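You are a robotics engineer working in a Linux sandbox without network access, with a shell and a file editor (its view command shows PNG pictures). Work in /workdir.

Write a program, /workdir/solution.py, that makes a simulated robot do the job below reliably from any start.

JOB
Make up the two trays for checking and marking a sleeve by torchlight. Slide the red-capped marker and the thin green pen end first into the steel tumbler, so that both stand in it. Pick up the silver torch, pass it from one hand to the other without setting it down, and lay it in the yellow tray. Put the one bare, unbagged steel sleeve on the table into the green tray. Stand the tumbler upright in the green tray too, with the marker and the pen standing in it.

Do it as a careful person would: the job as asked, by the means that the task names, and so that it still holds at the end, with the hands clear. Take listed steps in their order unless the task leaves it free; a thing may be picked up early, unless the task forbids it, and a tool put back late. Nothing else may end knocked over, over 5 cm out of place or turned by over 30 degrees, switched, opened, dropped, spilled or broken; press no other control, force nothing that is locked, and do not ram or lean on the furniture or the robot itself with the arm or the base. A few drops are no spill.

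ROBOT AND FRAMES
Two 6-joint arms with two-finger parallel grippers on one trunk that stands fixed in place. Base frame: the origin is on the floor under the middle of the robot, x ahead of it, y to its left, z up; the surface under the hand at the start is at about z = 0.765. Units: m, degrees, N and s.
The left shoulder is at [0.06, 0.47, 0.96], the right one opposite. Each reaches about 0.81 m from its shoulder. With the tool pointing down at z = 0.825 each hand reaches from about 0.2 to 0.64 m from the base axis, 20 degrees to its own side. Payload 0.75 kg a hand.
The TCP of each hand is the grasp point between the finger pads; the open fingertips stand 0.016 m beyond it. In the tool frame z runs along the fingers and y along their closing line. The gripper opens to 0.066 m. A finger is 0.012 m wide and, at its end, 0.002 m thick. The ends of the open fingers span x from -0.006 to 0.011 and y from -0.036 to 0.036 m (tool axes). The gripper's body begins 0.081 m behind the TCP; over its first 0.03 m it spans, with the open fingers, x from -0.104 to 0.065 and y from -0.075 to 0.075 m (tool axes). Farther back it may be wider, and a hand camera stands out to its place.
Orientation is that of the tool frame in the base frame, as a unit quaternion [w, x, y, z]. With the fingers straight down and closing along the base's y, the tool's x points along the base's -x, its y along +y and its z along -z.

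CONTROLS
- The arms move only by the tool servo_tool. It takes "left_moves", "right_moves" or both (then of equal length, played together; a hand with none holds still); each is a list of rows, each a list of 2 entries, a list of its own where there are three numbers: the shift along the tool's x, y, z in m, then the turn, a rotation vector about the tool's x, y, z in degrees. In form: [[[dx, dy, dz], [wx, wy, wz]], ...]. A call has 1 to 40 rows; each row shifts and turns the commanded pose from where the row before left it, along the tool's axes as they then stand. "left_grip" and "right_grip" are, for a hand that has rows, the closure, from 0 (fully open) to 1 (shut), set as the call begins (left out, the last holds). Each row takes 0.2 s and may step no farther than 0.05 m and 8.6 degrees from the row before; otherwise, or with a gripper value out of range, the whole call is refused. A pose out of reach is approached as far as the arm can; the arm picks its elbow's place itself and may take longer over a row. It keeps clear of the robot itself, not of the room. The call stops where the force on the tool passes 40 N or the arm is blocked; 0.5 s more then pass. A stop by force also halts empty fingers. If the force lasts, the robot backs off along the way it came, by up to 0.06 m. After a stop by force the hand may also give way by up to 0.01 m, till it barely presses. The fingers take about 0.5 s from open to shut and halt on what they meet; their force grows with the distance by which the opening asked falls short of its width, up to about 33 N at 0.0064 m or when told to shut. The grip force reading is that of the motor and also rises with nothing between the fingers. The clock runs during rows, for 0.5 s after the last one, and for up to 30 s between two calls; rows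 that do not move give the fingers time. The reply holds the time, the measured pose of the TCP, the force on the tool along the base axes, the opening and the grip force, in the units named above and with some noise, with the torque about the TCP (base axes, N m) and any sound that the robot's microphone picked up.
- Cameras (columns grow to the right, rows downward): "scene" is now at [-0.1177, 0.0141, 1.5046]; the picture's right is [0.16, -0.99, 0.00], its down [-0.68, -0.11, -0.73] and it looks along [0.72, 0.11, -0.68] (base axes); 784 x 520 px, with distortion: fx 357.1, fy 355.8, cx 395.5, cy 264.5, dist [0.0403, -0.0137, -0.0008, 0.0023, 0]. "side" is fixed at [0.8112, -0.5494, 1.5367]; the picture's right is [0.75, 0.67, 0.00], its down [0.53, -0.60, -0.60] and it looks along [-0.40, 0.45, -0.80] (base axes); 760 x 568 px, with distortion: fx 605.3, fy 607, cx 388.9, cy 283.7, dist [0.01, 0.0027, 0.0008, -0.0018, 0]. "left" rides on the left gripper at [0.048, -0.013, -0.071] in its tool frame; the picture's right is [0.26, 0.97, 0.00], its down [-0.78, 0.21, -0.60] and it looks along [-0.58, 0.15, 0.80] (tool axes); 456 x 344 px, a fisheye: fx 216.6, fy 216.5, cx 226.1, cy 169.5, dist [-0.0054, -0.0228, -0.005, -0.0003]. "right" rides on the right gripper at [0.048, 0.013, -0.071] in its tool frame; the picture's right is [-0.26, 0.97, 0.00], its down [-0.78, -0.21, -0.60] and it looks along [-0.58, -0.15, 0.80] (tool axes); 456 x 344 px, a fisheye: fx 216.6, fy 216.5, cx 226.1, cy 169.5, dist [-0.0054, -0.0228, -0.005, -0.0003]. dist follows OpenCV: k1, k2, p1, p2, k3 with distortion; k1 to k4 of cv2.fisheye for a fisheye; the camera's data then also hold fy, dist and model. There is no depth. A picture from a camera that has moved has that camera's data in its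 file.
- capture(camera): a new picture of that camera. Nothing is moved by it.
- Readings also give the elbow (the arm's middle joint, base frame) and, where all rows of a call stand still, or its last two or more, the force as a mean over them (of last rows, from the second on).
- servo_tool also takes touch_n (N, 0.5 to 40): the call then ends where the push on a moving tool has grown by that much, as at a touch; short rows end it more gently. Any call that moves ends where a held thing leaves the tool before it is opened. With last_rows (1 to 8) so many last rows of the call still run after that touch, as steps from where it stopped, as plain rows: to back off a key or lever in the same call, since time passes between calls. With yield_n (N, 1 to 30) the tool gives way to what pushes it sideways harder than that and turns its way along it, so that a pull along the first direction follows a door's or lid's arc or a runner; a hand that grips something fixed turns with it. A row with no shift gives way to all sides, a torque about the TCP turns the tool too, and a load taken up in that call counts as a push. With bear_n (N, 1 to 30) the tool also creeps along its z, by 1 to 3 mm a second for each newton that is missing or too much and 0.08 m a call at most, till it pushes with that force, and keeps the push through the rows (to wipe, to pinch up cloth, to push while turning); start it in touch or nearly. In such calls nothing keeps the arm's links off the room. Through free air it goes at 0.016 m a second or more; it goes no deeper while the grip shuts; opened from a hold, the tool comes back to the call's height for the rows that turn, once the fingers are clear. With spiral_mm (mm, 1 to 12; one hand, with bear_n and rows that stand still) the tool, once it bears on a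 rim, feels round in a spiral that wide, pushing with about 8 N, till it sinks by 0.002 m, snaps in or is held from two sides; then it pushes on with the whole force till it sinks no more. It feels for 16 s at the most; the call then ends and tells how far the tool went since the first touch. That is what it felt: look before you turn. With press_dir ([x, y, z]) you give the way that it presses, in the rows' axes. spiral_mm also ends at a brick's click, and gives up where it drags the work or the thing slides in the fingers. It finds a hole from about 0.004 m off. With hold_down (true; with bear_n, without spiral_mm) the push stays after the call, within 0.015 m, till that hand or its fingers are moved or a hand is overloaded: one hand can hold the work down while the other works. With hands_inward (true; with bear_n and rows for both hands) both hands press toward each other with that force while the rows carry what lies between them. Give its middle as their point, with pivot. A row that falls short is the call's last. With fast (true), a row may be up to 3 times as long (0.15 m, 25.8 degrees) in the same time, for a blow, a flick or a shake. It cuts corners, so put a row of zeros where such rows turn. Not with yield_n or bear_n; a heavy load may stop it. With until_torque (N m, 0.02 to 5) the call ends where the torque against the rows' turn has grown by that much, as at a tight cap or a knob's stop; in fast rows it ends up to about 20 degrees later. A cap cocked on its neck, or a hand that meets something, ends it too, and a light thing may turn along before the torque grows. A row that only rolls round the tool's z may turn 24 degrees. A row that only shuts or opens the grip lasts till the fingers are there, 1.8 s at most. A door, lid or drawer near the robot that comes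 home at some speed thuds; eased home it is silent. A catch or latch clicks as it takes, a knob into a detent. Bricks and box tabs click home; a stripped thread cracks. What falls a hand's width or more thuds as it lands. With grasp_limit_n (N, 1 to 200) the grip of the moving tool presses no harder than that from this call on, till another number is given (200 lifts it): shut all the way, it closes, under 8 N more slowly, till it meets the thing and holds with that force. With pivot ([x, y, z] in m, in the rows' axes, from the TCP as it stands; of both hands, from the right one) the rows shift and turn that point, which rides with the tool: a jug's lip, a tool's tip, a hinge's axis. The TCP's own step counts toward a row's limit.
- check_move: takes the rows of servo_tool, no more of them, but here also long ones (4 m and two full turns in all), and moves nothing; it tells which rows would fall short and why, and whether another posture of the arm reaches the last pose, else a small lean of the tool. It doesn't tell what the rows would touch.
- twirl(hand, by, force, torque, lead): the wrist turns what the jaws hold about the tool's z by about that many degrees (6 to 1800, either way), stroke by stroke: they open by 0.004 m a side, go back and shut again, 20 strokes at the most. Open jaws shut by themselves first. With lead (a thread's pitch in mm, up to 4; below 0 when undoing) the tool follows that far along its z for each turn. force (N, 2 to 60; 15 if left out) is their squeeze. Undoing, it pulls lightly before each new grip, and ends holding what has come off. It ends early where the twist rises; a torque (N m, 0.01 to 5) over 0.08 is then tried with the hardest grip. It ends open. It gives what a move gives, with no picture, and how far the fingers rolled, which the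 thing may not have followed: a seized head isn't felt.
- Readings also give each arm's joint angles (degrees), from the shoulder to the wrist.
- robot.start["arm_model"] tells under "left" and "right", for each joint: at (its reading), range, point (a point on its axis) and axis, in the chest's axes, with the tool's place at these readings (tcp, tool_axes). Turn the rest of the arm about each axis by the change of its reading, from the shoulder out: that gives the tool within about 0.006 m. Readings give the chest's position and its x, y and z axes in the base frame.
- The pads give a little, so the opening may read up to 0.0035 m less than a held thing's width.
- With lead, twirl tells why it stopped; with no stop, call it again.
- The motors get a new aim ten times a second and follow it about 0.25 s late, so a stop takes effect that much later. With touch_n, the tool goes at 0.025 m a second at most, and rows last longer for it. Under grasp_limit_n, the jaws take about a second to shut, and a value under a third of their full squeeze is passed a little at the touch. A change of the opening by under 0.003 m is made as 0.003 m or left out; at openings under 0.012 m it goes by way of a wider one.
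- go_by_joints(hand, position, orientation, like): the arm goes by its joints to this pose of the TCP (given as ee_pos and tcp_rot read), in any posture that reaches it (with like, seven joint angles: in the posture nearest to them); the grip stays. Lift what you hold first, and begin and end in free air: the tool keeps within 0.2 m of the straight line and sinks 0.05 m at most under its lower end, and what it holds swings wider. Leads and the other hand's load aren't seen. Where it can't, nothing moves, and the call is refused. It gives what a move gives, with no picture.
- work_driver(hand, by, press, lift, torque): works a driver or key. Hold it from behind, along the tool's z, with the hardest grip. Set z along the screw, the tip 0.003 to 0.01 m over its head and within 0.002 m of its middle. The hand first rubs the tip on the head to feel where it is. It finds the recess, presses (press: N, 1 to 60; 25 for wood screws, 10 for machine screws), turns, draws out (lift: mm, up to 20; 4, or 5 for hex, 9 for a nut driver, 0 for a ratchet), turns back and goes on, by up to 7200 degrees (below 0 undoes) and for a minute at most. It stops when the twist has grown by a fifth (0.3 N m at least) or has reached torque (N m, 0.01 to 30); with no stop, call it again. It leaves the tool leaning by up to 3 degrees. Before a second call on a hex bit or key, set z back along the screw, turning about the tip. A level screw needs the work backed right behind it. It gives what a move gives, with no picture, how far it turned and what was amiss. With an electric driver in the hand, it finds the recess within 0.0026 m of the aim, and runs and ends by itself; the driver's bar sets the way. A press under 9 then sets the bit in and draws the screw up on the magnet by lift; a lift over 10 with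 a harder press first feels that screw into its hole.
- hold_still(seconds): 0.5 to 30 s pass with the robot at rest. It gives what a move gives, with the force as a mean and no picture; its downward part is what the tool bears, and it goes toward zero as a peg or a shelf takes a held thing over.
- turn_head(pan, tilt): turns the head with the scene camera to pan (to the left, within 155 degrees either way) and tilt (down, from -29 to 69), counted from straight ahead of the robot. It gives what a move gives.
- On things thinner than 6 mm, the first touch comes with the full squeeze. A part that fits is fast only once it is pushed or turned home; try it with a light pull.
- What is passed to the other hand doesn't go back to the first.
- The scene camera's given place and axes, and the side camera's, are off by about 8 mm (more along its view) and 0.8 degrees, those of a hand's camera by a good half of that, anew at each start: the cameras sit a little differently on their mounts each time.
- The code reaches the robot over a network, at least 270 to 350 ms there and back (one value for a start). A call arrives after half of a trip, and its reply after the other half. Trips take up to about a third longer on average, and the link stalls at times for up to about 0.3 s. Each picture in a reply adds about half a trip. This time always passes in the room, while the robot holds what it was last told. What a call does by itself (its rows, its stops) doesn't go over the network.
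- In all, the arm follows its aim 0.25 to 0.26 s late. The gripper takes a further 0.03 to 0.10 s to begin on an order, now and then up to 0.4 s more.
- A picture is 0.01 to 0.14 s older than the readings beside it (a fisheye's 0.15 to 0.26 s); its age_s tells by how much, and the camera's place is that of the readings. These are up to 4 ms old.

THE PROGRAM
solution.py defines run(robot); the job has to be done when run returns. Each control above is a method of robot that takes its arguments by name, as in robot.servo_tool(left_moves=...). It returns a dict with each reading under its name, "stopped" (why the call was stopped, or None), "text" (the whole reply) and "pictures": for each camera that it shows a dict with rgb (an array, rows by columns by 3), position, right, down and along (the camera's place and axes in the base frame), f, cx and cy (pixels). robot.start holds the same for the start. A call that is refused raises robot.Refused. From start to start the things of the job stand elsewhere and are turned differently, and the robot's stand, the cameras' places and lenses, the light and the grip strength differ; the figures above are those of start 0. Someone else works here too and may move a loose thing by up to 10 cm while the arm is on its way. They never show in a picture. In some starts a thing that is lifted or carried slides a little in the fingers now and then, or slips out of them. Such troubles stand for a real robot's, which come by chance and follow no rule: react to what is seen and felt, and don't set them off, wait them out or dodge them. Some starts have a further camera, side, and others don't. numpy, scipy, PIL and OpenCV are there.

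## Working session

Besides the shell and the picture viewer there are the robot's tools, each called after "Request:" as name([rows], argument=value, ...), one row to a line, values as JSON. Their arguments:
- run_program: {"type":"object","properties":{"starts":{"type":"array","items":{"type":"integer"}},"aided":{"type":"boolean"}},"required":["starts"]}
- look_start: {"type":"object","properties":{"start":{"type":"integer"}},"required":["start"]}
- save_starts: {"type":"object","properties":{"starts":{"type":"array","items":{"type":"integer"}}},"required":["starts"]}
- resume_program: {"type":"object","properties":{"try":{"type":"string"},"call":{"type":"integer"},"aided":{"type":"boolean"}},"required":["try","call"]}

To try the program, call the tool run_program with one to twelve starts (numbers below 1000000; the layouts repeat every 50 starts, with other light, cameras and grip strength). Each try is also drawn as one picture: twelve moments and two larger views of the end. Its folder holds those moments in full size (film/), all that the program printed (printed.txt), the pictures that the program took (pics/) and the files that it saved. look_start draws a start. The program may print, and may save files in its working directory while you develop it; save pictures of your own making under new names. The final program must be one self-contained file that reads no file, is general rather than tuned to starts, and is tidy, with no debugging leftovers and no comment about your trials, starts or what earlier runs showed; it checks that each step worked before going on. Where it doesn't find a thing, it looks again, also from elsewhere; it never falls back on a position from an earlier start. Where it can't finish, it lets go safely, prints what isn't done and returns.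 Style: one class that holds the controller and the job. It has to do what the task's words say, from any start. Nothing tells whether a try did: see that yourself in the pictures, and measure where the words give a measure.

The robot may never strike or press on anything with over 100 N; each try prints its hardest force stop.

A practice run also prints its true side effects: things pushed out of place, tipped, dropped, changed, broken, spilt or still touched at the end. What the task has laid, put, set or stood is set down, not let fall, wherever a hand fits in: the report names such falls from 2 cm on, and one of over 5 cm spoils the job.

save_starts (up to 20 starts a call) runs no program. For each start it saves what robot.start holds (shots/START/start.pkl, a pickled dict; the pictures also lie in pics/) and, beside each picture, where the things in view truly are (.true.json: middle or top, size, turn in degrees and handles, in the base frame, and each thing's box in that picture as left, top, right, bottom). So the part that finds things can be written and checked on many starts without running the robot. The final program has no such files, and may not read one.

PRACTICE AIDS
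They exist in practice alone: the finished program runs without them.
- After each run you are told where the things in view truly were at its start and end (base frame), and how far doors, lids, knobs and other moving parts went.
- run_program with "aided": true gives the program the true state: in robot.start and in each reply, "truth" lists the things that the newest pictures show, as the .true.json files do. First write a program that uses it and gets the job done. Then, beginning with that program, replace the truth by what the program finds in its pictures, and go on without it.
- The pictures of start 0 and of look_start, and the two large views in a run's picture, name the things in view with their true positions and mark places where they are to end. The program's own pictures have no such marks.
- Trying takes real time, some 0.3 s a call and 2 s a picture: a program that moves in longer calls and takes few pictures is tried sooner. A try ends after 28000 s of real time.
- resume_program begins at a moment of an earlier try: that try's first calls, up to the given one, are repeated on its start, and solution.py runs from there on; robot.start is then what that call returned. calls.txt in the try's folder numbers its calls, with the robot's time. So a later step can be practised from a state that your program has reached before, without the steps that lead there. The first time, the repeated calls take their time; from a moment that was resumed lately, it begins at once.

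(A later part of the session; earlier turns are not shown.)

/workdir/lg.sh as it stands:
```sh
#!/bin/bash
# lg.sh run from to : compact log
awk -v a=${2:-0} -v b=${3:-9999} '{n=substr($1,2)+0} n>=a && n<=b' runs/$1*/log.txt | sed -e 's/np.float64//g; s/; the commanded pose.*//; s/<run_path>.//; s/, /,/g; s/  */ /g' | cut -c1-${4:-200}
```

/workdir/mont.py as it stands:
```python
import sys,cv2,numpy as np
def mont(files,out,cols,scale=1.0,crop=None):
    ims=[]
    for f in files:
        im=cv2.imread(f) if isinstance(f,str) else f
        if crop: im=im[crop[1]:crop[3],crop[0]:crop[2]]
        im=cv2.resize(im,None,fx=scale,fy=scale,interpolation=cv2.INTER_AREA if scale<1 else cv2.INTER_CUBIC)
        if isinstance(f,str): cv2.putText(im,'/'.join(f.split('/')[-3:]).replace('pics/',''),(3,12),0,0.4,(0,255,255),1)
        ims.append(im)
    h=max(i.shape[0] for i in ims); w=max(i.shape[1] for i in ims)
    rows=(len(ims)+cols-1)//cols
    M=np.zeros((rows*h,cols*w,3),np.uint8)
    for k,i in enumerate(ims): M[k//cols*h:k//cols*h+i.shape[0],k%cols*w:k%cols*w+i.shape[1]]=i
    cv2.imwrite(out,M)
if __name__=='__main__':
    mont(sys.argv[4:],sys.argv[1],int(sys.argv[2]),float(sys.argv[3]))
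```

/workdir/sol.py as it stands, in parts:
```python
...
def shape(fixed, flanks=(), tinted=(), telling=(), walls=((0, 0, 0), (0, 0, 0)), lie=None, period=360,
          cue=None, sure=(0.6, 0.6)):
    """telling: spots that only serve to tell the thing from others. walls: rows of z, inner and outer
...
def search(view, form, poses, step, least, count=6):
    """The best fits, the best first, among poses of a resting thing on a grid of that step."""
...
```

Request:
run_program(starts=[131,133,139,150,153,154,155,156,157,158,159,160], aided=true)

```text
start 131: the program ran to its end; ended at 396 s after 155 calls; force stops 0; side effects: none; picture: runs/029_start131/film.png
truly, at the start (base frame, m): marker pen middle [0.473, -0.487, 0.774], turned -92.0 degrees; tumbler top [0.632, -0.31, 0.769], turned -18.0 degrees; pen middle [0.362, -0.526, 0.77], turned 108.0 degrees; torch middle [0.348, -0.084, 0.787], turned 107.0 degrees; yellow sample tray top [0.57, -0.5, 0.767], turned 90.0 degrees; bare steel sleeve middle [0.346, -0.304, 0.782], turned 69.0 degrees; green bore-ok tray top [0.526, -0.058, 0.767], turned 88.0 degrees; steel tumbler middle [0.632, -0.31, 0.814], turned -18.0 degrees; green bore-ok tray middle [0.526, -0.058, 0.782], turned 88.0 degrees; yellow sample tray middle [0.57, -0.5, 0.782], turned 90.0 degrees; bagged steel sleeve middle [0.715, -0.04, 0.785], turned 130.0 degrees; milky bag middle [0.716, -0.022, 0.767]; milky bag middle [0.719, -0.032, 0.766]; light blue rag middle [0.674, 0.212, 0.774], its own corners [[0.725, 0.189, 0.768], [0.745, 0.303, 0.768], [0.592, 0.292, 0.768], [0.582, 0.133, 0.769]], 79% lying open; bagged steel sleeve middle [0.713, -0.489, 0.783], turned -172.0 degrees
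truly, at the end (base frame, m): marker pen middle [0.551, -0.018, 0.84], turned -19.0 degrees; tumbler top [0.533, -0.017, 0.773], turned 66.0 degrees; pen middle [0.532, -0.006, 0.835], turned -103.0 degrees; torch middle [0.575, -0.49, 0.787], turned -86.0 degrees; yellow sample tray top [0.571, -0.492, 0.767], turned 90.0 degrees; bare steel sleeve middle [0.521, -0.105, 0.786], turned -126.0 degrees; green bore-ok tray top [0.526, -0.058, 0.767], turned 88.0 degrees; steel tumbler middle [0.533, -0.017, 0.818], turned 66.0 degrees; yellow sample tray middle [0.571, -0.492, 0.782], turned 90.0 degrees
Done: both trays are made up.

start 133: the program ran to its end; ended at 385 s after 152 calls; force stops 0; side effects: none; picture: runs/029_start133/film.png
truly, at the start (base frame, m): marker pen middle [0.435, -0.093, 0.774], turned 47.0 degrees; tumbler top [0.646, 0.248, 0.769], turned 13.0 degrees; pen middle [0.355, 0.047, 0.77], turned 157.0 degrees; torch middle [0.41, 0.344, 0.787], turned 135.0 degrees; yellow sample tray top [0.57, 0.0, 0.767], turned 90.0 degrees; bare steel sleeve middle [0.355, 0.173, 0.782], turned -107.0 degrees; green bore-ok tray top [0.56, 0.42, 0.767], turned 90.0 degrees; steel tumbler middle [0.646, 0.248, 0.814], turned 13.0 degrees; green bore-ok tray middle [0.56, 0.42, 0.782], turned 90.0 degrees; yellow sample tray middle [0.57, 0.0, 0.782], turned 90.0 degrees; bagged steel sleeve middle [0.715, 0.46, 0.785], turned 130.0 degrees
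truly, at the end (base frame, m): marker pen middle [0.435, -0.093, 0.774], turned 47.0 degrees; tumbler top [0.568, 0.46, 0.773], turned 13.0 degrees; pen middle [0.583, 0.474, 0.84], turned 33.0 degrees; torch middle [0.589, -0.007, 0.787], turned 93.0 degrees; yellow sample tray top [0.567, -0.007, 0.767], turned 89.0 degrees; bare steel sleeve middle [0.562, 0.378, 0.786], turned -78.0 degrees; green bore-ok tray top [0.56, 0.42, 0.767], turned 90.0 degrees; steel tumbler middle [0.568, 0.46, 0.818], turned 13.0 degrees; lid middle [0.5, -0.52, 1.013], turned 90.0 degrees; green water bottle middle [0.5, -0.52, 0.891], turned 90.0 degrees; green bore-ok tray middle [0.56, 0.42, 0.782], turned 90.0 degrees
Setback: the right hand finds no grasp of the marker.
Setback: the right hand finds no grasp of the marker.
Setback: neither hand can take the marker.
Setback: neither hand can take the marker.
Setback: neither hand can take the marker.
Setback: neither hand can take the marker.
Not done: the marker is not seen in the tumbler.

start 139: the program ran to its end; ended at 586 s after 245 calls; force stops 0; side effects: none; picture: runs/029_start139/film.png
truly, at the start (base frame, m): marker pen middle [0.45, -0.047, 0.774], turned -96.0 degrees; tumbler top [0.626, 0.213, 0.769], turned -57.0 degrees; pen middle [0.313, 0.162, 0.77], turned -85.0 degrees; torch middle [0.463, 0.43, 0.787], turned -90.0 degrees; yellow sample tray top [0.57, 0.0, 0.767], turned 90.0 degrees; bare steel sleeve middle [0.438, 0.213, 0.782], turned 36.0 degrees; green bore-ok tray top [0.56, 0.42, 0.767], turned 90.0 degrees; steel tumbler middle [0.626, 0.213, 0.814], turned -57.0 degrees; yellow sample tray middle [0.57, 0.0, 0.782], turned 90.0 degrees; green bore-ok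 tray middle [0.56, 0.42, 0.782], turned 90.0 degrees; bagged steel sleeve middle [0.713, 0.011, 0.783], turned -172.0 degrees; bagged steel sleeve middle [0.713, -0.065, 0.783], turned 112.0 degrees; bagged steel sleeve middle [0.703, -0.145, 0.783], turned 34.0 degrees; bagged steel sleeve middle [0.74, 0.085, 0.783], turned -70.0 degrees; bagged steel sleeve middle [0.69, -0.225, 0.783], turned 53.0 degrees
truly, at the end (base frame, m): marker pen middle [0.561, 0.367, 0.839], turned 37.0 degrees; tumbler top [0.566, 0.381, 0.773], turned -18.0 degrees; pen middle [0.553, 0.376, 0.835], turned -136.0 degrees; torch middle [0.591, -0.009, 0.785], turned 91.0 degrees; yellow sample tray top [0.567, -0.008, 0.767], turned 89.0 degrees; bare steel sleeve middle [0.561, 0.462, 0.786], turned 67.0 degrees; green bore-ok tray top [0.56, 0.42, 0.767], turned 90.0 degrees; steel tumbler middle [0.566, 0.381, 0.818], turned -18.0 degrees; lid middle [0.5, -0.52, 1.013], turned 90.0 degrees; green water bottle middle [0.5, -0.52, 0.891], turned 90.0 degrees; green bore-ok tray middle [0.56, 0.42, 0.782], turned 90.0 degrees
Setback: the left hand closed to 0.000 m on the marker.
Not done: the pen is not seen in the tumbler.

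start 150: the program ran to its end; ended at 566 s after 218 calls; force stops 0; side effects: none; picture: runs/029_start150/film.png
truly, at the start (base frame, m): marker pen middle [0.386, -0.253, 0.774], turned 135.0 degrees; tumbler top [0.651, -0.092, 0.769], turned -68.0 degrees; pen middle [0.391, -0.148, 0.77], turned 0.0 degrees; torch middle [0.396, 0.131, 0.787], turned 70.0 degrees; yellow sample tray top [0.565, -0.316, 0.767], turned -79.0 degrees; bare steel sleeve middle [0.411, -0.067, 0.782], turned -111.0 degrees; green bore-ok tray top [0.56, 0.12, 0.767], turned 90.0 degrees; steel tumbler middle [0.651, -0.092, 0.814], turned -68.0 degrees; yellow sample tray middle [0.565, -0.316, 0.782], turned -79.0 degrees; green bore-ok tray middle [0.56, 0.12, 0.782], turned 90.0 degrees; bagged steel sleeve middle [0.714, -0.289, 0.783], turned -172.0 degrees; bagged steel sleeve middle [0.74, -0.215, 0.783], turned -70.0 degrees; bagged steel sleeve middle [0.713, -0.365, 0.783], turned 112.0 degrees
truly, at the end (base frame, m): marker pen middle [0.572, 0.153, 0.837], turned 1.0 degrees; tumbler top [0.561, 0.158, 0.773], turned -164.0 degrees; pen middle [0.567, 0.173, 0.837], turned -63.0 degrees; torch middle [0.564, -0.307, 0.787], turned -75.0 degrees; yellow sample tray top [0.561, -0.311, 0.767], turned -78.0 degrees; bare steel sleeve middle [0.563, 0.077, 0.786], turned -54.0 degrees; green bore-ok tray top [0.56, 0.12, 0.767], turned 90.0 degrees; steel tumbler middle [0.561, 0.158, 0.818], turned -164.0 degrees; lid middle [0.5, -0.82, 1.013], turned 90.0 degrees; yellow sample tray middle [0.561, -0.311, 0.782], turned -78.0 degrees
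Setback: the right hand closed to 0.000 m on the tumbler.
Setback: the right hand closed to 0.012 m on the tumbler.
Setback: the right hand closed to 0.011 m on the tumbler.
Done: both trays are made up.

start 153: the program ran to its end; ended at 434 s after 178 calls; force stops 0; side effects: none; picture: runs/029_start153/film.png
truly, at the start (base frame, m): marker pen middle [0.403, -0.273, 0.774], turned -81.0 degrees; tumbler top [0.598, -0.093, 0.769], turned 110.0 degrees; pen middle [0.343, -0.214, 0.77], turned 91.0 degrees; torch middle [0.373, 0.105, 0.787], turned -18.0 degrees; yellow sample tray top [0.525, -0.279, 0.767], turned 103.0 degrees; bare steel sleeve middle [0.38, -0.065, 0.782], turned 65.0 degrees; green bore-ok tray top [0.56, 0.12, 0.767], turned 90.0 degrees; steel tumbler middle [0.598, -0.093, 0.814], turned 110.0 degrees; yellow sample tray middle [0.525, -0.279, 0.782], turned 103.0 degrees; green bore-ok tray middle [0.56, 0.12, 0.782], turned 90.0 degrees; bagged steel sleeve middle [0.713, -0.289, 0.783], turned -172.0 degrees; bagged steel sleeve middle [0.713, -0.365, 0.783], turned 112.0 degrees; bagged steel sleeve middle [0.74, -0.215, 0.783], turned -70.0 degrees; bagged steel sleeve middle [0.703, -0.445, 0.783], turned 34.0 degrees; bagged steel sleeve middle [0.778, -0.326, 0.783], turned -93.0 degrees; bagged steel sleeve middle [0.69, -0.525, 0.783], turned 53.0 degrees
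truly, at the end (base frame, m): marker pen middle [0.55, 0.153, 0.84], turned -138.0 degrees; tumbler top [0.563, 0.16, 0.773], turned -179.0 degrees; pen middle [0.576, 0.155, 0.836], turned -155.0 degrees; torch middle [0.529, -0.289, 0.787], turned 105.0 degrees; yellow sample tray top [0.521, -0.286, 0.767], turned 102.0 degrees; bare steel sleeve middle [0.565, 0.076, 0.786], turned 120.0 degrees; green bore-ok tray top [0.56, 0.12, 0.767], turned 90.0 degrees; steel tumbler middle [0.563, 0.16, 0.818], turned -179.0 degrees; lid middle [0.5, -0.82, 1.013], turned 90.0 degrees; yellow sample tray middle [0.521, -0.286, 0.782], turned 102.0 degrees
Done: both trays are made up.

start 154: the program ran to its end; ended at 390 s after 149 calls; force stops 0; side effects: none; picture: runs/029_start154/film.png
truly, at the start (base frame, m): marker pen middle [0.437, -0.162, 0.774], turned -58.0 degrees; tumbler top [0.557, 0.038, 0.769], turned -165.0 degrees; pen middle [0.405, -0.08, 0.77], turned 0.0 degrees; torch middle [0.376, 0.228, 0.787], turned 161.0 degrees; yellow sample tray top [0.57, -0.2, 0.767], turned 90.0 degrees; bare steel sleeve middle [0.377, 0.003, 0.782], turned -15.0 degrees; green bore-ok tray top [0.56, 0.22, 0.767], turned 90.0 degrees; steel tumbler middle [0.557, 0.038, 0.814], turned -165.0 degrees; yellow sample tray middle [0.57, -0.2, 0.782], turned 90.0 degrees; green bore-ok tray middle [0.56, 0.22, 0.782], turned 90.0 degrees
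truly, at the end (base frame, m): marker pen middle [0.555, 0.243, 0.84], turned 50.0 degrees; tumbler top [0.568, 0.259, 0.773], turned -154.0 degrees; pen middle [0.576, 0.249, 0.836], turned 94.0 degrees; torch middle [0.58, -0.208, 0.787], turned 92.0 degrees; yellow sample tray top [0.572, -0.205, 0.767], turned 90.0 degrees; bare steel sleeve middle [0.564, 0.179, 0.786], turned 20.0 degrees; green bore-ok tray top [0.56, 0.22, 0.767], turned 90.0 degrees; steel tumbler middle [0.568, 0.259, 0.818], turned -154.0 degrees; green water bottle middle [0.5, -0.72, 0.891], turned 90.0 degrees
Done: both trays are made up.

start 155: the program ran to its end; ended at 1331 s after 445 calls; force stops 0; side effects: none; picture: runs/029_start155/film.png
truly, at the start (base frame, m): marker pen middle [0.414, -0.118, 0.774], turned 84.0 degrees; tumbler top [0.611, 0.057, 0.769], turned -134.0 degrees; pen middle [0.35, -0.251, 0.77], turned -154.0 degrees; torch middle [0.41, 0.198, 0.787], turned -137.0 degrees; yellow sample tray top [0.516, -0.221, 0.767], turned 94.0 degrees; bare steel sleeve middle [0.498, 0.013, 0.782], turned 156.0 degrees; green bore-ok tray top [0.56, 0.22, 0.767], turned 90.0 degrees; steel tumbler middle [0.611, 0.057, 0.814], turned -134.0 degrees; yellow sample tray middle [0.516, -0.221, 0.782], turned 94.0 degrees; green bore-ok tray middle [0.56, 0.22, 0.782], turned 90.0 degrees; bagged steel sleeve middle [0.713, -0.189, 0.783], turned -172.0 degrees
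truly, at the end (base frame, m): marker pen middle [0.607, 0.053, 0.836], turned 29.0 degrees; tumbler top [0.612, 0.058, 0.769], turned -134.0 degrees; pen middle [0.588, 0.06, 0.839], turned 18.0 degrees; torch middle [0.41, 0.198, 0.787], turned -137.0 degrees; yellow sample tray top [0.516, -0.221, 0.767], turned 94.0 degrees; bare steel sleeve middle [0.498, 0.013, 0.782], turned 156.0 degrees; green bore-ok tray top [0.56, 0.22, 0.767], turned 90.0 degrees; steel tumbler middle [0.612, 0.058, 0.814], turned -134.0 degrees; lid middle [0.5, -0.72, 1.013], turned 90.0 degrees; green water bottle middle [0.5, -0.72, 0.891], turned 90.0 degrees; yellow sample tray middle [0.516, -0.221, 0.782], turned 94.0 degrees
Setback: the right hand finds no way to set the pen down.
Setback: the torch is not where it was.
Setback: the torch is not where it was.
Setback: the torch is not where it was.
Setback: the torch is not where it was.
Setback: the torch is not where it was.
Setback: the sleeve is not where it was.
Setback: the sleeve is not where it was.
Setback: the tumbler is not where it was.
Setback: the tumbler is not where it was.
Setback: the tumbler is not where it was.
Setback: the tumbler is not where it was.
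Setback: the tumbler is not where it was.
Setback: the tumbler is not where it was.
Setback: the tumbler is not where it was.
Not done: the marker is not seen in the tumbler.
Not done: the pen is not seen in the tumbler.
Not done: the torch is not seen in the yellow tray.
Not done: the sleeve is not seen in the green tray.
Not done: the tumbler is not seen in the green tray.

start 156: the program ran to its end; ended at 383 s after 151 calls; force stops 0; side effects: none; picture: runs/029_start156/film.png
truly, at the start (base frame, m): marker pen middle [0.422, -0.227, 0.774], turned -107.0 degrees; tumbler top [0.458, 0.015, 0.769], turned -36.0 degrees; pen middle [0.344, -0.136, 0.77], turned 75.0 degrees; torch middle [0.38, 0.17, 0.787], turned -66.0 degrees; yellow sample tray top [0.554, -0.175, 0.767], turned 74.0 degrees; bare steel sleeve middle [0.328, 0.028, 0.782], turned 94.0 degrees; green bore-ok tray top [0.559, 0.21, 0.767], turned 93.0 degrees; steel tumbler middle [0.458, 0.015, 0.814], turned -36.0 degrees; green bore-ok tray middle [0.559, 0.21, 0.782], turned 93.0 degrees; yellow sample tray middle [0.554, -0.175, 0.782], turned 74.0 degrees
truly, at the end (base frame, m): marker pen middle [0.572, 0.155, 0.839], turned -103.0 degrees; tumbler top [0.564, 0.168, 0.773], turned 3.0 degrees; pen middle [0.569, 0.179, 0.835], turned -137.0 degrees; torch middle [0.562, -0.161, 0.787], turned 78.0 degrees; yellow sample tray top [0.555, -0.165, 0.767], turned 74.0 degrees; bare steel sleeve middle [0.559, 0.253, 0.786], turned 127.0 degrees; green bore-ok tray top [0.559, 0.21, 0.767], turned 93.0 degrees; steel tumbler middle [0.564, 0.168, 0.818], turned 3.0 degrees; lid middle [0.5, -0.72, 1.013], turned 90.0 degrees; green water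 bottle middle [0.5, -0.72, 0.891], turned 90.0 degrees
Done: both trays are made up.

start 157: the program ran to its end; ended at 481 s after 188 calls; force stops 0; side effects: none; picture: runs/029_start157/film.png
truly, at the start (base frame, m): marker pen middle [0.457, -0.144, 0.774], turned 79.0 degrees; tumbler top [0.614, -0.056, 0.769], turned 175.0 degrees; pen middle [0.345, -0.157, 0.77], turned -131.0 degrees; torch middle [0.452, 0.195, 0.787], turned -98.0 degrees; yellow sample tray top [0.576, -0.209, 0.767], turned -92.0 degrees; bare steel sleeve middle [0.461, -0.01, 0.782], turned 39.0 degrees; green bore-ok tray top [0.56, 0.22, 0.767], turned 90.0 degrees; steel tumbler middle [0.614, -0.056, 0.814], turned 175.0 degrees; green bore-ok tray middle [0.56, 0.22, 0.782], turned 90.0 degrees; yellow sample tray middle [0.576, -0.209, 0.782], turned -92.0 degrees; bagged steel sleeve middle [0.715, 0.26, 0.785], turned 130.0 degrees; bagged steel sleeve middle [0.713, -0.189, 0.783], turned -172.0 degrees; milky bag middle [0.716, 0.278, 0.767]; milky bag middle [0.719, 0.268, 0.766]; bagged steel sleeve middle [0.713, -0.265, 0.783], turned 112.0 degrees; bagged steel sleeve middle [0.703, -0.345, 0.783], turned 34.0 degrees
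truly, at the end (base frame, m): marker pen middle [0.565, 0.271, 0.838], turned -66.0 degrees; tumbler top [0.563, 0.26, 0.773], turned -108.0 degrees; pen middle [0.56, 0.248, 0.836], turned 109.0 degrees; torch middle [0.584, -0.217, 0.787], turned 90.0 degrees; yellow sample tray top [0.577, -0.215, 0.767], turned -92.0 degrees; bare steel sleeve middle [0.563, 0.177, 0.786], turned 62.0 degrees; green bore-ok tray top [0.56, 0.22, 0.767], turned 90.0 degrees; steel tumbler middle [0.563, 0.26, 0.818], turned -108.0 degrees; lid middle [0.5, -0.72, 1.013], turned 90.0 degrees; green water bottle middle [0.5, -0.72, 0.891], turned 90.0 degrees
Setback: the right hand closed to 0.016 m on the tumbler.
Done: both trays are made up.

start 158: the program ran to its end; ended at 406 s after 154 calls; force stops 0; side effects: none; picture: runs/029_start158/film.png
truly, at the start (base frame, m): marker pen middle [0.405, -0.249, 0.774], turned -91.0 degrees; tumbler top [0.519, 0.002, 0.769], turned -158.0 degrees; pen middle [0.387, -0.129, 0.77], turned -20.0 degrees; torch middle [0.364, 0.163, 0.787], turned 41.0 degrees; yellow sample tray top [0.521, -0.278, 0.767], turned -75.0 degrees; bare steel sleeve middle [0.364, -0.025, 0.782], turned 159.0 degrees; green bore-ok tray top [0.543, 0.162, 0.767], turned 91.0 degrees; steel tumbler middle [0.519, 0.002, 0.814], turned -158.0 degrees; yellow sample tray middle [0.521, -0.278, 0.782], turned -75.0 degrees; green bore-ok tray middle [0.543, 0.162, 0.782], turned 91.0 degrees; bagged steel sleeve middle [0.713, -0.239, 0.783], turned -172.0 degrees; bagged steel sleeve middle [0.713, -0.315, 0.783], turned 112.0 degrees; bagged steel sleeve middle [0.74, -0.165, 0.783], turned -70.0 degrees; bagged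 steel sleeve middle [0.703, -0.395, 0.783], turned 34.0 degrees
truly, at the end (base frame, m): marker pen middle [0.559, 0.213, 0.84], turned 60.0 degrees; tumbler top [0.546, 0.202, 0.773], turned -111.0 degrees; pen middle [0.549, 0.191, 0.836], turned 130.0 degrees; torch middle [0.528, -0.285, 0.789], turned 109.0 degrees; yellow sample tray top [0.522, -0.282, 0.767], turned -74.0 degrees; bare steel sleeve middle [0.547, 0.119, 0.786], turned -148.0 degrees; green bore-ok tray top [0.543, 0.162, 0.767], turned 91.0 degrees; steel tumbler middle [0.546, 0.202, 0.818], turned -111.0 degrees; lid middle [0.5, -0.77, 1.013], turned 90.0 degrees; green water bottle middle [0.5, -0.77, 0.891], turned 90.0 degrees; yellow sample tray middle [0.522, -0.282, 0.782], turned -74.0 degrees
Done: both trays are made up.

start 159: the program ran to its end; ended at 382 s after 152 calls; force stops 0; side effects: none; picture: runs/029_start159/film.png
truly, at the start (base frame, m): marker pen middle [0.459, -0.125, 0.774], turned -81.0 degrees; tumbler top [0.547, 0.084, 0.769], turned -100.0 degrees; pen middle [0.386, -0.213, 0.77], turned 77.0 degrees; torch middle [0.427, 0.227, 0.787], turned -137.0 degrees; yellow sample tray top [0.601, -0.132, 0.767], turned -176.0 degrees; bare steel sleeve middle [0.415, 0.064, 0.782], turned 125.0 degrees; green bore-ok tray top [0.581, 0.247, 0.767], turned -88.0 degrees; steel tumbler middle [0.547, 0.084, 0.814], turned -100.0 degrees; green bore-ok tray middle [0.581, 0.247, 0.782], turned -88.0 degrees; yellow sample tray middle [0.601, -0.132, 0.782], turned -176.0 degrees; bagged steel sleeve middle [0.765, 0.31, 0.785], turned 130.0 degrees; milky bag middle [0.766, 0.329, 0.767]; milky bag middle [0.769,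 0.318, 0.766]
truly, at the end (base frame, m): marker pen middle [0.596, 0.196, 0.837], turned -11.0 degrees; tumbler top [0.587, 0.203, 0.773], turned -99.0 degrees; pen middle [0.588, 0.179, 0.843], turned -89.0 degrees; torch middle [0.596, -0.132, 0.787], turned 7.0 degrees; yellow sample tray top [0.595, -0.132, 0.767], turned -176.0 degrees; bare steel sleeve middle [0.583, 0.291, 0.786], turned 150.0 degrees; green bore-ok tray top [0.581, 0.247, 0.767], turned -88.0 degrees; steel tumbler middle [0.587, 0.203, 0.818], turned -99.0 degrees; lid middle [0.55, -0.67, 1.013], turned 90.0 degrees; green water bottle middle [0.55, -0.67, 0.891], turned 90.0 degrees
Done: both trays are made up.

start 160: the program ran to its end; ended at 428 s after 163 calls; force stops 0; side effects: none; picture: runs/029_start160/film.png
truly, at the start (base frame, m): marker pen middle [0.457, -0.187, 0.774], turned 71.0 degrees; tumbler top [0.521, 0.046, 0.769], turned 116.0 degrees; pen middle [0.385, -0.195, 0.77], turned -108.0 degrees; torch middle [0.362, 0.167, 0.787], turned -31.0 degrees; yellow sample tray top [0.57, -0.2, 0.767], turned 90.0 degrees; bare steel sleeve middle [0.442, -0.06, 0.782], turned 175.0 degrees; green bore-ok tray top [0.56, 0.22, 0.767], turned 90.0 degrees; steel tumbler middle [0.521, 0.046, 0.814], turned 116.0 degrees; yellow sample tray middle [0.57, -0.2, 0.782], turned 90.0 degrees; bagged steel sleeve middle [0.713, -0.189, 0.783], turned -172.0 degrees; bagged steel sleeve middle [0.713, -0.265, 0.783], turned 112.0 degrees; bagged steel sleeve middle [0.74, -0.115, 0.783], turned -70.0 degrees; bagged steel sleeve middle [0.703, -0.345, 0.783], turned 34.0 degrees; green bore-ok tray middle [0.56, 0.22, 0.782], turned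 90.0 degrees
truly, at the end (base frame, m): marker pen middle [0.577, 0.244, 0.841], turned 120.0 degrees; tumbler top [0.565, 0.258, 0.773], turned 135.0 degrees; pen middle [0.574, 0.262, 0.836], turned -162.0 degrees; torch middle [0.579, -0.21, 0.787], turned 93.0 degrees; yellow sample tray top [0.571, -0.208, 0.767], turned 90.0 degrees; bare steel sleeve middle [0.564, 0.179, 0.786], turned -150.0 degrees; green bore-ok tray top [0.56, 0.22, 0.767], turned 90.0 degrees; steel tumbler middle [0.565, 0.258, 0.818], turned 135.0 degrees; green water bottle middle [0.5, -0.72, 0.891], turned 90.0 degrees
Done: both trays are made up.
```

```bash
cd /workdir; ./lg.sh 029_start155 0 12 170 | head -50; ./lg.sh 029_start155 13 200 170 | grep -n -E "LOOK|RECOVER|=====" | head -60
```

```text
[4] LOOK scene ('green tray','yellow tray') d [-1.1,0.1,-1.2] e [-0.2,-0.5,0.1]
[4] green tray ok [(0.78,1.0,1.1),(0.79,1.0,3.4),(0.78,1.0,4.1),(0.79,1.0,0.8)] 
[4] yellow tray ok [(0.76,1.0,0.6),(0.76,1.0,3.2),(0.76,1.0,3.1),(0.76,1.0,0.6)] 
[4] marker ok [(0.71,1.0,0.5),(0.71,1.0,4.7),(0.69,1.0,4.1),(0.72,1.0,0.8)] low est-true [16.5,5.6,0.0] tilt 0
[4] tumbler ok [(0.51,1.0,0.5),(0.27,1.0,0.5),(0.21,1.0,0.4),(0.64,1.0,0.1)] est-true [17.2,10.8,-0.5] tilt 0
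[4] torch ok [(0.29,1.0,1.3),(0.19,1.0,0.5),(0.12,0.84,1.1),(0.37,1.0,0.4)] est-true [16.7,6.8,-3.3] tilt 0
[4] sleeve ok [(0.34,1.0,0.5),(0.11,1.0,1.0),(0.09,1.0,0.3),(0.55,1.0,0.0)] est-true [20.2,7.8,0.5] tilt 0
[4] pen ok [(0.33,1.0,0.2),(0.06,1.0,0.3),(0.34,1.0,0.1)] low est-true [15.5,2.4,0.0] tilt 0
[4] ===== marker 60 21 11.1
[5] LOOK scene ('marker','tumbler') d [-2.4,0.4,-3.2] e [-0.2,-0.7,0.1]
[5] green tray ok [(0.85,0.9,0.6)] 
[5] yellow tray ok [(0.77,1.0,1.1)] 
[5] marker ok [(0.79,1.0,0.8)] est-true [17.5,5.5,0.0] tilt 0
[5] tumbler ok [(0.65,1.0,0.2)] est-true [18.1,10.8,-0.5] tilt 0
[5] torch ok [(0.37,1.0,0.8)] est-true [17.2,6.2,-3.3] tilt 0
[5] sleeve ok [(0.58,1.0,0.4)] est-true [20.8,7.6,0.5] tilt 0
[5] pen ok [(0.36,1.0,0.5)] est-true [16.5,2.2,0.0] tilt 0
[5] plan_pick left marker tumbler None
[5] plan_pick right marker tumbler (6.69,'gap',0.044,'z',[0.03,0.31,-0.95],'x',[0.09,0.95,0.31])
[5] plan_pick right marker tumbler (6.69,'gap',0.044,'z',[0.03,0.31,-0.95],'x',[0.09,0.95,0.31])
[6] travel right [0.422,-0.168,0.925] err [2.4,-1.1,-8.4] [-0.2,0.9,-0.2] q [34.0,20.0,93.0,17.0,58.0,122.0] F [-10.3,-7.0,0.5] w 0.0659 0.0
[7] LOOK right ('marker',) d [2.3,2.7,-0.8] e [-1.9,-1.3,3.0]
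[7] yellow tray ok [(0.94,0.67,3.1)] est-true [3.1,-1.2,0.5] tilt 0
[7] marker ok [(0.76,1.0,1.4)] est-true [1.5,-0.9,0.0] tilt 0
[7] pen ok [(0.56,1.0,1.9)] est-true [1.0,-2.9,0.0] tilt 0
[7] plan_pick right marker tumbler (4.53,'gap',0.036,'z',[0.02,0.17,-0.98],'x',[0.12,0.98,0.17])
[8] travel right [0.408,-0.138,0.886] err [-0.3,-0.8,-0.8] [-0.0,-0.1,0.0] q [40.0,24.0,91.0,10.0,57.0,135.0] F [-11.6,-8.8,1.1] w 0.0659 0.0
[9] LOOK right ('marker',) d [1.9,3.1,-0.9] e [-2.3,-1.8,3.1]
[9] yellow tray ok [(0.79,0.41,0.8)] est-true [3.2,-1.7,0.5] tilt 0
[9] marker ok [(0.76,1.0,1.5)] est-true [1.3,-1.1,0.0] tilt 0
[9] pen ok [(0.5,1.0,0.5)] est-true [1.1,-3.4,0.0] tilt 0
[9] plan_pick right marker tumbler (4.48,'gap',0.044,'z',[0.02,0.17,-0.98],'x',[0.12,0.98,0.17])
[10] grip right 0.044 -> 0.0439 0.0 F [-9.1,-8.5,0.7]
[11] travel right [0.408,-0.179,0.851] err [-1.2,0.5,0.5] [0.1,0.2,0.2] q [36.0,23.0,100.0,13.0,50.0,128.0] F [13.3,9.8,-3.9] w 0.0439 0.2
[12] slide right [0.409,-0.173,0.817] err [0.4,-1.0,-1.0] [0.1,0.0,0.2] q [36.0,28.0,101.0,13.0,45.0,128.0] F [1.8,-0.6,4.7] w 0.0439 0.1
4:[16] LOOK right () d [0.5,4.2,-1.4] e [-2.0,-1.4,3.8]
7:[18] LOOK right () d [1.1,3.4,-1.2] e [-2.1,-1.5,3.5]
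11:[20] LOOK right ('tumbler','marker') d [-0.1,6.9,2.3] e [-2.3,-2.7,1.4]
24:[30] LOOK scene ('marker','tumbler') d [-10.2,-1.9,0.1] e [-0.2,-0.3,-0.5]
32:[30] ===== pen 236 30 92.2
33:[31] LOOK scene ('pen','tumbler') d [-11.4,-1.6,-0.2] e [-0.3,-0.3,-0.5]
45:[33] LOOK right ('pen',) d [1.9,0.4,0.1] e [-1.0,-1.1,3.3]
51:[35] LOOK right ('pen',) d [1.6,0.3,-1.0] e [-0.9,-1.2,3.4]
62:[42] LOOK right () d [1.1,0.8,-1.4] e [-0.8,-0.9,3.7]
66:[44] LOOK right () d [1.3,0.5,-1.2] e [-0.9,-1.0,3.6]
70:[46] LOOK right ('tumbler','pen') d [-0.9,3.8,-0.5] e [-1.4,-3.3,2.4]
76:[46] RECOVER the right hand finds no way to set the pen down
79:[49] LOOK scene ('tumbler',) d [-13.6,-3.3,-1.9] e [-0.5,-0.5,-0.0]
87:[51] LOOK right ('tumbler','pen') d [0.4,2.9,3.2] e [-2.5,-2.1,2.6]
101:[61] LOOK scene ('pen','tumbler') d [-14.9,-3.2,-1.7] e [-0.5,-0.5,-0.0]
110:[63] LOOK left ('tumbler','pen') d [-0.0,0.0,-0.0] e [0.0,0.0,-0.0]
117:[65] LOOK left ('tumbler','pen') d [-0.0,0.0,-0.0] e [0.0,0.0,0.0]
124:[67] LOOK scene ('pen',) d [-15.8,-3.2,-2.1] e [-0.5,-0.6,-0.0]
132:[69] LOOK scene ('pen',) d [-17.8,-3.2,-1.4] e [-0.3,-0.5,-0.1]
140:[71] LOOK scene ('pen',) d [-16.3,-3.7,-3.9] e [-0.5,-0.8,0.1]
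149:[73] LOOK left ('pen',) d [-0.0,0.0,0.0] e [0.0,0.0,0.0]
154:[75] LOOK left ('pen',) d [0.0,0.0,0.0] e [0.0,0.0,0.0]
160:[77] LOOK left ('pen',) d [-0.0,0.0,0.0] e [0.0,-0.0,0.0]
165:[80] LOOK right ('pen',) d [1.4,0.1,1.2] e [-0.7,-1.5,3.2]
170:[82] LOOK right ('pen',) d [2.7,-1.2,1.7] e [-1.5,-1.1,3.0]
175:[84] LOOK right ('pen',) d [1.7,-2.4,1.5] e [-1.7,-0.3,3.0]
179:[87] LOOK scene ('pen','tumbler') d [-18.2,-3.0,-3.9] e [-0.5,-0.8,0.0]
188:[89] LOOK left ('tumbler','pen') d [0.0,0.0,-0.0] e [0.0,-0.0,0.0]
195:[91] LOOK left ('tumbler','pen') d [-0.0,0.0,0.0] e [0.0,0.0,0.0]
202:[93] LOOK scene ('pen',) d [-19.1,-2.6,-4.2] e [-0.5,-0.8,-0.0]
210:[95] LOOK scene ('pen',) d [-20.5,-2.3,-3.8] e [-0.3,-0.7,-0.1]
218:[97] LOOK scene ('pen',) d [-17.6,-2.4,-6.3] e [-0.6,-1.0,0.1]
227:[99] LOOK left ('pen',) d [0.0,0.0,0.0] e [-0.0,-0.0,-0.0]
232:[101] LOOK left ('pen',) d [-0.0,0.0,0.0] e [0.0,0.0,0.0]
238:[103] LOOK left ('pen',) d [0.0,0.0,-0.0] e [-0.0,0.0,0.0]
243:[106] LOOK right ('pen',) d [1.5,0.8,1.2] e [-0.7,-1.5,3.2]
248:[108] LOOK right ('pen',) d [3.4,-0.6,2.1] e [-1.5,-1.3,2.8]
253:[110] LOOK right ('pen',) d [2.6,-2.3,1.9] e [-1.7,-0.4,2.9]
256:[110] ===== torch 685 74 291.9
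258:[113] LOOK scene ('torch','yellow tray') d [-19.7,-1.8,-6.7] e [-0.6,-1.0,0.0]
269:[115] LOOK left ('torch',) d [0.0,0.0,-0.0] e [0.0,0.0,0.0]
276:[117] LOOK left ('torch',) d [0.0,0.0,-0.0] e [-0.0,-0.0,0.0]
282:[117] RECOVER the torch is not where it was
286:[121] LOOK scene ('torch','yellow tray') d [-21.2,-1.7,-7.0] e [-0.6,-1.1,0.0]
297:[123] LOOK left ('torch',) d [-0.0,-0.0,-0.0] e [0.0,0.0,0.0]
304:[125] LOOK left ('torch',) d [-0.0,0.0,0.0] e [0.0,-0.0,0.0]
310:[125] RECOVER the torch is not where it was
314:[129] LOOK scene ('torch','yellow tray') d [-22.2,-1.8,-8.2] e [-0.6,-1.2,0.0]
322:[130] LOOK scene ('torch',) d [-23.0,-1.9,-9.3] e [-0.6,-1.3,0.0]
330:[132] LOOK scene ('torch',) d [-23.2,-1.9,-8.6] e [-0.4,-1.1,0.0]
338:[134] LOOK scene ('torch',) d [-21.2,-2.0,-11.5] e [-0.7,-1.4,0.2]
347:[136] LOOK left ('torch',) d [0.0,-0.0,0.0] e [-0.0,-0.0,-0.0]
352:[138] LOOK left ('torch',) d [0.0,-0.0,0.0] e [0.0,0.0,0.0]
358:[140] LOOK left ('torch',) d [0.0,0.0,0.0] e [-0.0,0.0,0.0]
364:[143] LOOK right ('torch',) d [3.4,1.0,0.5] e [-0.8,-1.6,3.0]
371:[145] LOOK left ('torch',) d [-0.0,0.0,0.0] e [0.0,0.0,-0.0]
377:[147] LOOK left ('torch',) d [-0.0,0.0,0.0] e [0.0,-0.0,-0.0]
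382:[147] RECOVER the torch is not where it was
389:[155] LOOK scene ('torch','yellow tray') d [-23.5,-1.8,-11.8] e [-0.6,-1.4,0.1]
397:[156] LOOK scene ('torch',) d [-24.6,-1.9,-12.4] e [-0.6,-1.5,0.1]
```

```bash
cd /workdir; ./lg.sh 029_start155 62 65 190; ./lg.sh 029_start155 114 117 190; python mont.py v/a.png 2 0.75 runs/029_start155/o063_left.jpg runs/029_start155/o115_left.jpg runs/029_start155/o117_left.jpg runs/029_start155/pics/000_left.png; ls runs/029_start155/pics | head -5
```

```text
[62] travel left [0.47,0.157,0.92] err [3.7,0.4,-8.0] [-0.5,1.4,0.4] q [-37.0,36.0,64.0,-1.0,80.0,-0.0] F [-18.8,15.1,-2.4] w 0.0659 0.1
[63] LOOK left ('tumbler','pen') d [-0.0,0.0,-0.0] e [0.0,0.0,-0.0]
[63] green tray MISS [(-0.14,0.83,0.2)] est-true [4.0,2.7,0.5] tilt 0
[63] marker MISS [] est-true [10.4,10.9,-0.4] tilt 90
[63] tumbler MISS [(0.06,1.0,1.1),(0.08,0.59,0.5),(0.07,1.0,0.1),(0.06,1.0,0.3)] est-true [4.3,1.7,-0.5] tilt 0
[63] torch MISS [(-0.04,0.58,0.0)] est-true [1.5,-2.0,-3.3] tilt 0
[63] pen MISS [] est-true [28.3,-0.3,1.0] tilt 98
[64] travel left [0.43,0.237,0.96] err [2.3,-1.1,2.3] [0.2,-0.1,-0.1] q [-32.0,18.0,85.0,0.0,77.0,4.0] F [17.6,-11.3,2.4] w 0.0659 0.1
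[65] LOOK left ('tumbler','pen') d [-0.0,0.0,-0.0] e [0.0,0.0,0.0]
[65] green tray MISS [(-0.06,0.81,0.1)] est-true [4.0,2.7,0.5] tilt 0
[65] marker MISS [] est-true [10.4,10.9,-0.4] tilt 90
[65] tumbler MISS [(0.01,1.0,0.6),(0.05,1.0,0.1),(0.04,1.0,0.5),(0.03,1.0,0.1)] est-true [4.3,1.7,-0.5] tilt 0
[65] torch MISS [(-0.08,1.0,0.0),(0.1,0.89,1.0),(0.08,0.96,0.9),(-0.01,0.94,0.5)] est-true [1.5,-2.0,-3.3] tilt 0
[65] pen MISS [] est-true [28.3,-0.3,1.0] tilt 98
[114] travel left [0.409,0.195,0.935] err [2.6,0.6,-4.9] [-0.3,0.8,-0.3] q [-36.0,21.0,86.0,-4.0,74.0,-73.0] F [-14.4,10.9,-1.9] w 0.0659 0.1
[115] LOOK left ('torch',) d [0.0,0.0,-0.0] e [0.0,0.0,0.0]
[115] green tray MISS [(0.17,0.57,0.3)] est-true [5.5,4.1,0.5] tilt 0
[115] marker MISS [] est-true [2.5,6.5,0.1] tilt 90
[115] torch MISS [(-0.08,1.0,0.0),(0.11,0.56,1.2),(0.08,0.66,1.6),(0.01,0.67,1.3)] est-true [1.7,-1.4,-3.3] tilt 0
[115] sleeve MISS [(-0.0,0.68,0.0)] est-true [6.0,0.6,0.5] tilt 0
[115] pen MISS [] est-true [12.2,5.1,-4.3] tilt 98
[116] travel left [0.449,0.115,0.975] err [-1.4,1.3,-0.1] [0.3,0.1,0.1] q [-41.0,37.0,51.0,-3.0,93.0,-80.0] F [-21.4,19.0,-8.8] w 0.0659 0.1
[117] LOOK left ('torch',) d [0.0,0.0,-0.0] e [-0.0,-0.0,0.0]
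[117] green tray MISS [(-0.13,0.94,0.1)] est-true [5.5,4.1,0.5] tilt 0
[117] marker MISS [] est-true [2.5,6.5,0.1] tilt 90
[117] torch MISS [(-0.08,1.0,0.0)] est-true [1.7,-1.4,-3.3] tilt 0
[117] sleeve MISS [(0.0,1.0,0.0),(0.02,0.37,0.4)] est-true [6.0,0.6,0.5] tilt 0
[117] pen MISS [] est-true [12.2,5.1,-4.3] tilt 98
[117] RECOVER the torch is not where it was
000_left.json
000_left.png
000_right.json
000_right.png
000_scene.json
```

View /workdir/v/a.png

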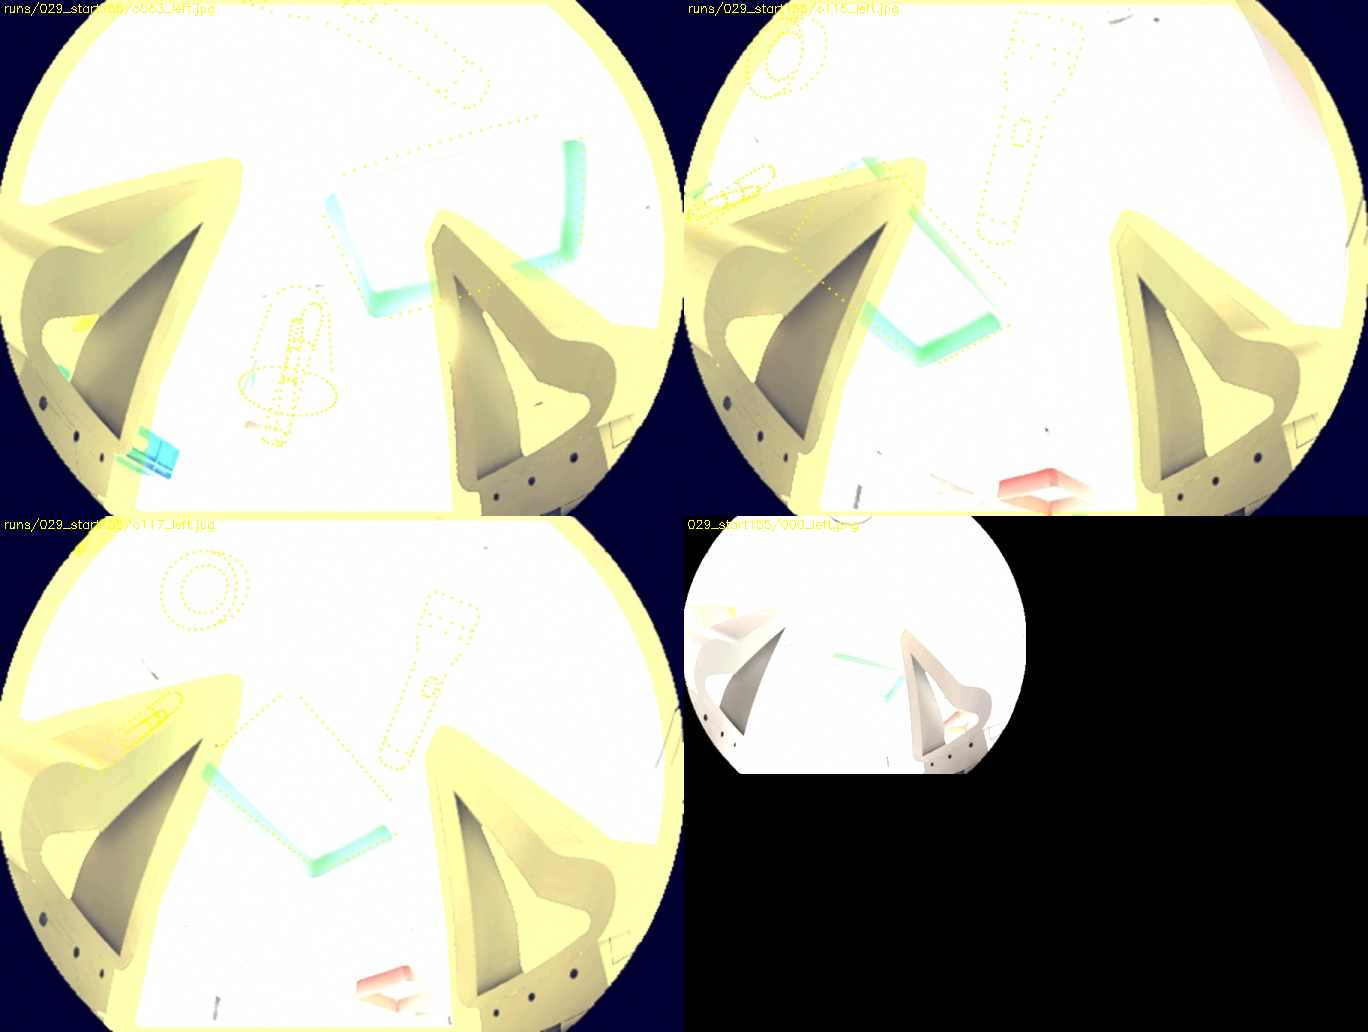

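```bash
cd /workdir; sed -n 1,94p src/c_vision.py
```

```text
# ------------------------------------------------------------------ vision

def camera_pose(picture):
    return pose(picture["position"], np.array([picture["right"], picture["down"], picture["along"]]).T)


def pixels(lens, points):
    """Pixel places of points in the camera's frame; far outside if it cannot see them."""
    x, y, z = np.moveaxis(points, -1, 0)
    k = lens["dist"]
    if lens["model"] == "fisheye":
        aside = np.hypot(x, y) + 1e-12
        angle = np.minimum(np.arctan2(aside, z), 1.4)
        a2 = angle * angle
        scale = angle * (1 + a2 * (k[0] + a2 * (k[1] + a2 * (k[2] + a2 * k[3])))) / aside
        x, y = x * scale, y * scale
    else:
        z = np.maximum(z, 0.55 * np.hypot(x, y))
        x, y = x / z, y / z
        r2 = x * x + y * y
        scale = 1 + r2 * (k[0] + r2 * (k[1] + r2 * k[4]))
        x, y = (x * scale + 2 * k[2] * x * y + k[3] * (r2 + 2 * x * x),
                y * scale + k[2] * (r2 + 2 * y * y) + 2 * k[3] * x * y)
    return np.stack([lens["f"] * x + lens["cx"], lens["fy"] * y + lens["cy"]], -1).astype(np.float32)


def sample(image, places):
    """Interpolated values at pixel places (m, n, 2); zero outside the picture."""
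    return cv2.remap(image, places, None, cv2.INTER_LINEAR)


def lens_mask(picture):
    """One where the picture is usable, else zero."""
    free = np.zeros(picture["rgb"].shape[:2], np.float32)
    free[3:-3, 3:-3] = 1
    if picture["model"] == "fisheye":
        rows, columns = np.indices(free.shape)
        free[np.hypot(columns - picture["cx"], rows - picture["cy"]) > picture["f"]] = 0
    return free


def analyse(picture):
    """A view: the picture with its tint channels and edge directions."""
    rgb = cv2.GaussianBlur(picture["rgb"].astype(np.float32), (0, 0), 0.7)
    grey = (rgb.max(2) > 70) & (rgb.max(2) < 235) & (rgb.min(2) > 0.6 * rgb.max(2))
    cast = np.median(rgb[grey] / rgb[grey].mean(1, keepdims=True), 0) if grey.any() else np.ones(3)
    rgb = rgb / cast.astype(np.float32)
    (r, g, b), top, tone = np.moveaxis(rgb, -1, 0), rgb.max(2) + 10, np.sqrt(rgb + 10)
    window = 51 if picture["model"] == "fisheye" else 25
    around = cv2.medianBlur(np.minimum(top, 255).astype(np.uint8), window)
    lightest = cv2.dilate(around, np.ones((window, window), np.uint8))
    detail = tone - 0.8 * cv2.GaussianBlur(tone, (0, 0), 2.5)
    gx, gy = (cv2.Sobel(detail, cv2.CV_32F, dx, 1 - dx, scale=1 / 8) for dx in (1, 0))
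    xx, yy, xy = (gx * gx).mean(2), (gy * gy).mean(2), (gx * gy).mean(2)
    floor = max(0.12, 2.5 * float(np.sqrt(np.percentile((xx + yy)[grey], 35))) if grey.any() else 0)
    field = np.dstack([xx - yy, 2 * xy]) / (xx + yy + floor ** 2)[..., None]
    tints = np.clip([(g - np.maximum(r, b)) / top / 0.24 - 0.2,
                     (np.minimum(r, g) - b) / top / 0.4 - 0.4,
                     (r - g - np.maximum(g - b, 0)) / top / 0.32 - 0.3,
                     (0.72 - top / lightest) / 0.25,
                     (rgb.min(2) + 10 - np.minimum(around, 225)) / 30 - 0.2,
                     (xx + yy) / (xx + yy + 4 * floor ** 2)], 0, 1).astype(np.float32)
    return Record(lens=picture, tone=tone, tints=tints, field=field, floor=floor, free=lens_mask(picture),
                  blurred={}, pose=camera_pose(picture))


def hide(view, points, margin=4):
    """Leave out the part of the view that the convex hull of these points covers."""
    local = carry(inverse(view.pose), points)
    local = local[unit(local)[:, 2] > 0.1]
    if len(local) > 2:
        hull = cv2.convexHull(pixels(view.lens, local).round().astype(np.int32))
        cv2.fillConvexPoly(view.free, hull, 0)
        cv2.polylines(view.free, [hull], True, 0, 2 * margin)


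def layers(view, blur):
    """Edge directions and tints, spread by that many pixels."""
    if blur not in view.blurred:
        field, tints = view.field, np.dstack(view.tints)
        if blur:
            field = cv2.GaussianBlur(field, (0, 0), blur) * (1 + 0.15 * blur)
            tints = cv2.GaussianBlur(tints, (0, 0), blur)
            tints[..., :BUSY - 1] = np.minimum(tints[..., :BUSY - 1] * (1 + 0.3 * blur), 1)
        view.blurred[blur] = field, tints
    return view.blurred[blur]


def agreement(view, form, poses, blur=0, least=0.5):
    """How well the view shows the shape at each pose (1 at best), and what share of it is in view.
    The score falls where that share is less than least."""
    if len(poses) > 1500:
        parts = [agreement(view, form, poses[k:k + 1500], blur, least) for k in range(0, len(poses), 1500)]
        return tuple(np.concatenate(part) for part in zip(*parts))
```

```bash
cd /workdir; cat > ex.py <<'EOF'
import glob,cv2,numpy as np,re
R={}
for f in sorted(glob.glob('runs/*/pics/000_*.png')+glob.glob('shots/*/pics/000_*.png')):
    st=int(re.search(r'(?:start|shots/)(\d+)',f).group(1)); cam=f[:-4].split('_')[-1]
    if cam=='side' or (st,cam) in R: continue
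    im=cv2.imread(f); h,w=im.shape[:2]; yy,xx=np.indices((h,w)); m=np.hypot(xx-w/2,yy-h/2)<(200 if cam!='scene' else 999)
    R[st,cam]=(int(np.median(im[m].max(1))),round(float((im[m].min(1)>=250).mean()),2))
print(len({k[0] for k in R}))
for cam in ('left','right','scene'):
    v=sorted((x,k[0]) for k,x in R.items() if k[1]==cam); print(cam,np.percentile([a[0][0] for a in v],[5,25,50,75,95]),v[:4],v[-8:])
EOF
python ex.py; ls shots | wc -l; cat runs/029_start155/pics/000_left.json | head -40 | tr -d ' \n'
```

```text
131
left [130.5 149.  157.  168.  193.5] [((114, 0.0), 81), ((121, 0.0), 18), ((124, 0.0), 73), ((124, 0.0), 119)] [((190, 0.05), 84), ((197, 0.1), 62), ((199, 0.18), 10), ((200, 0.14), 156), ((206, 0.18), 22), ((210, 0.2), 71), ((211, 0.29), 35), ((255, 0.8), 155)]
right [113.5 129.  139.  147.  164. ] [((91, 0.0), 125), ((95, 0.0), 39), ((101, 0.0), 53), ((105, 0.0), 120)] [((164, 0.05), 32), ((164, 0.09), 37), ((165, 0.06), 152), ((167, 0.06), 81), ((173, 0.06), 24), ((176, 0.08), 130), ((176, 0.13), 36), ((182, 0.08), 9)]
scene [ 86.5 104.  119.  135.  156. ] [((80, 0.0), 134), ((80, 0.0), 154), ((81, 0.0), 23), ((82, 0.0), 59)] [((154, 0.0), 105), ((158, 0.02), 67), ((160, 0.01), 6), ((163, 0.01), 114), ((163, 0.01), 121), ((173, 0.03), 78), ((178, 0.02), 62), ((178, 0.03), 119)]
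40
{"position":[0.2847,0.1097,1.065],"right":[-0.2543,0.967,0.0118],"down":[0.7826,0.1986,0.5901],"along":[0.5682,0.1593,-0.8073],"f":216.6,"cx":226.1,"cy":169.5,"fy":216.5,"dist":[-0.0054,-0.0228,-0.005,-0.0003],"model":"fisheye","age_s":0.198}
```

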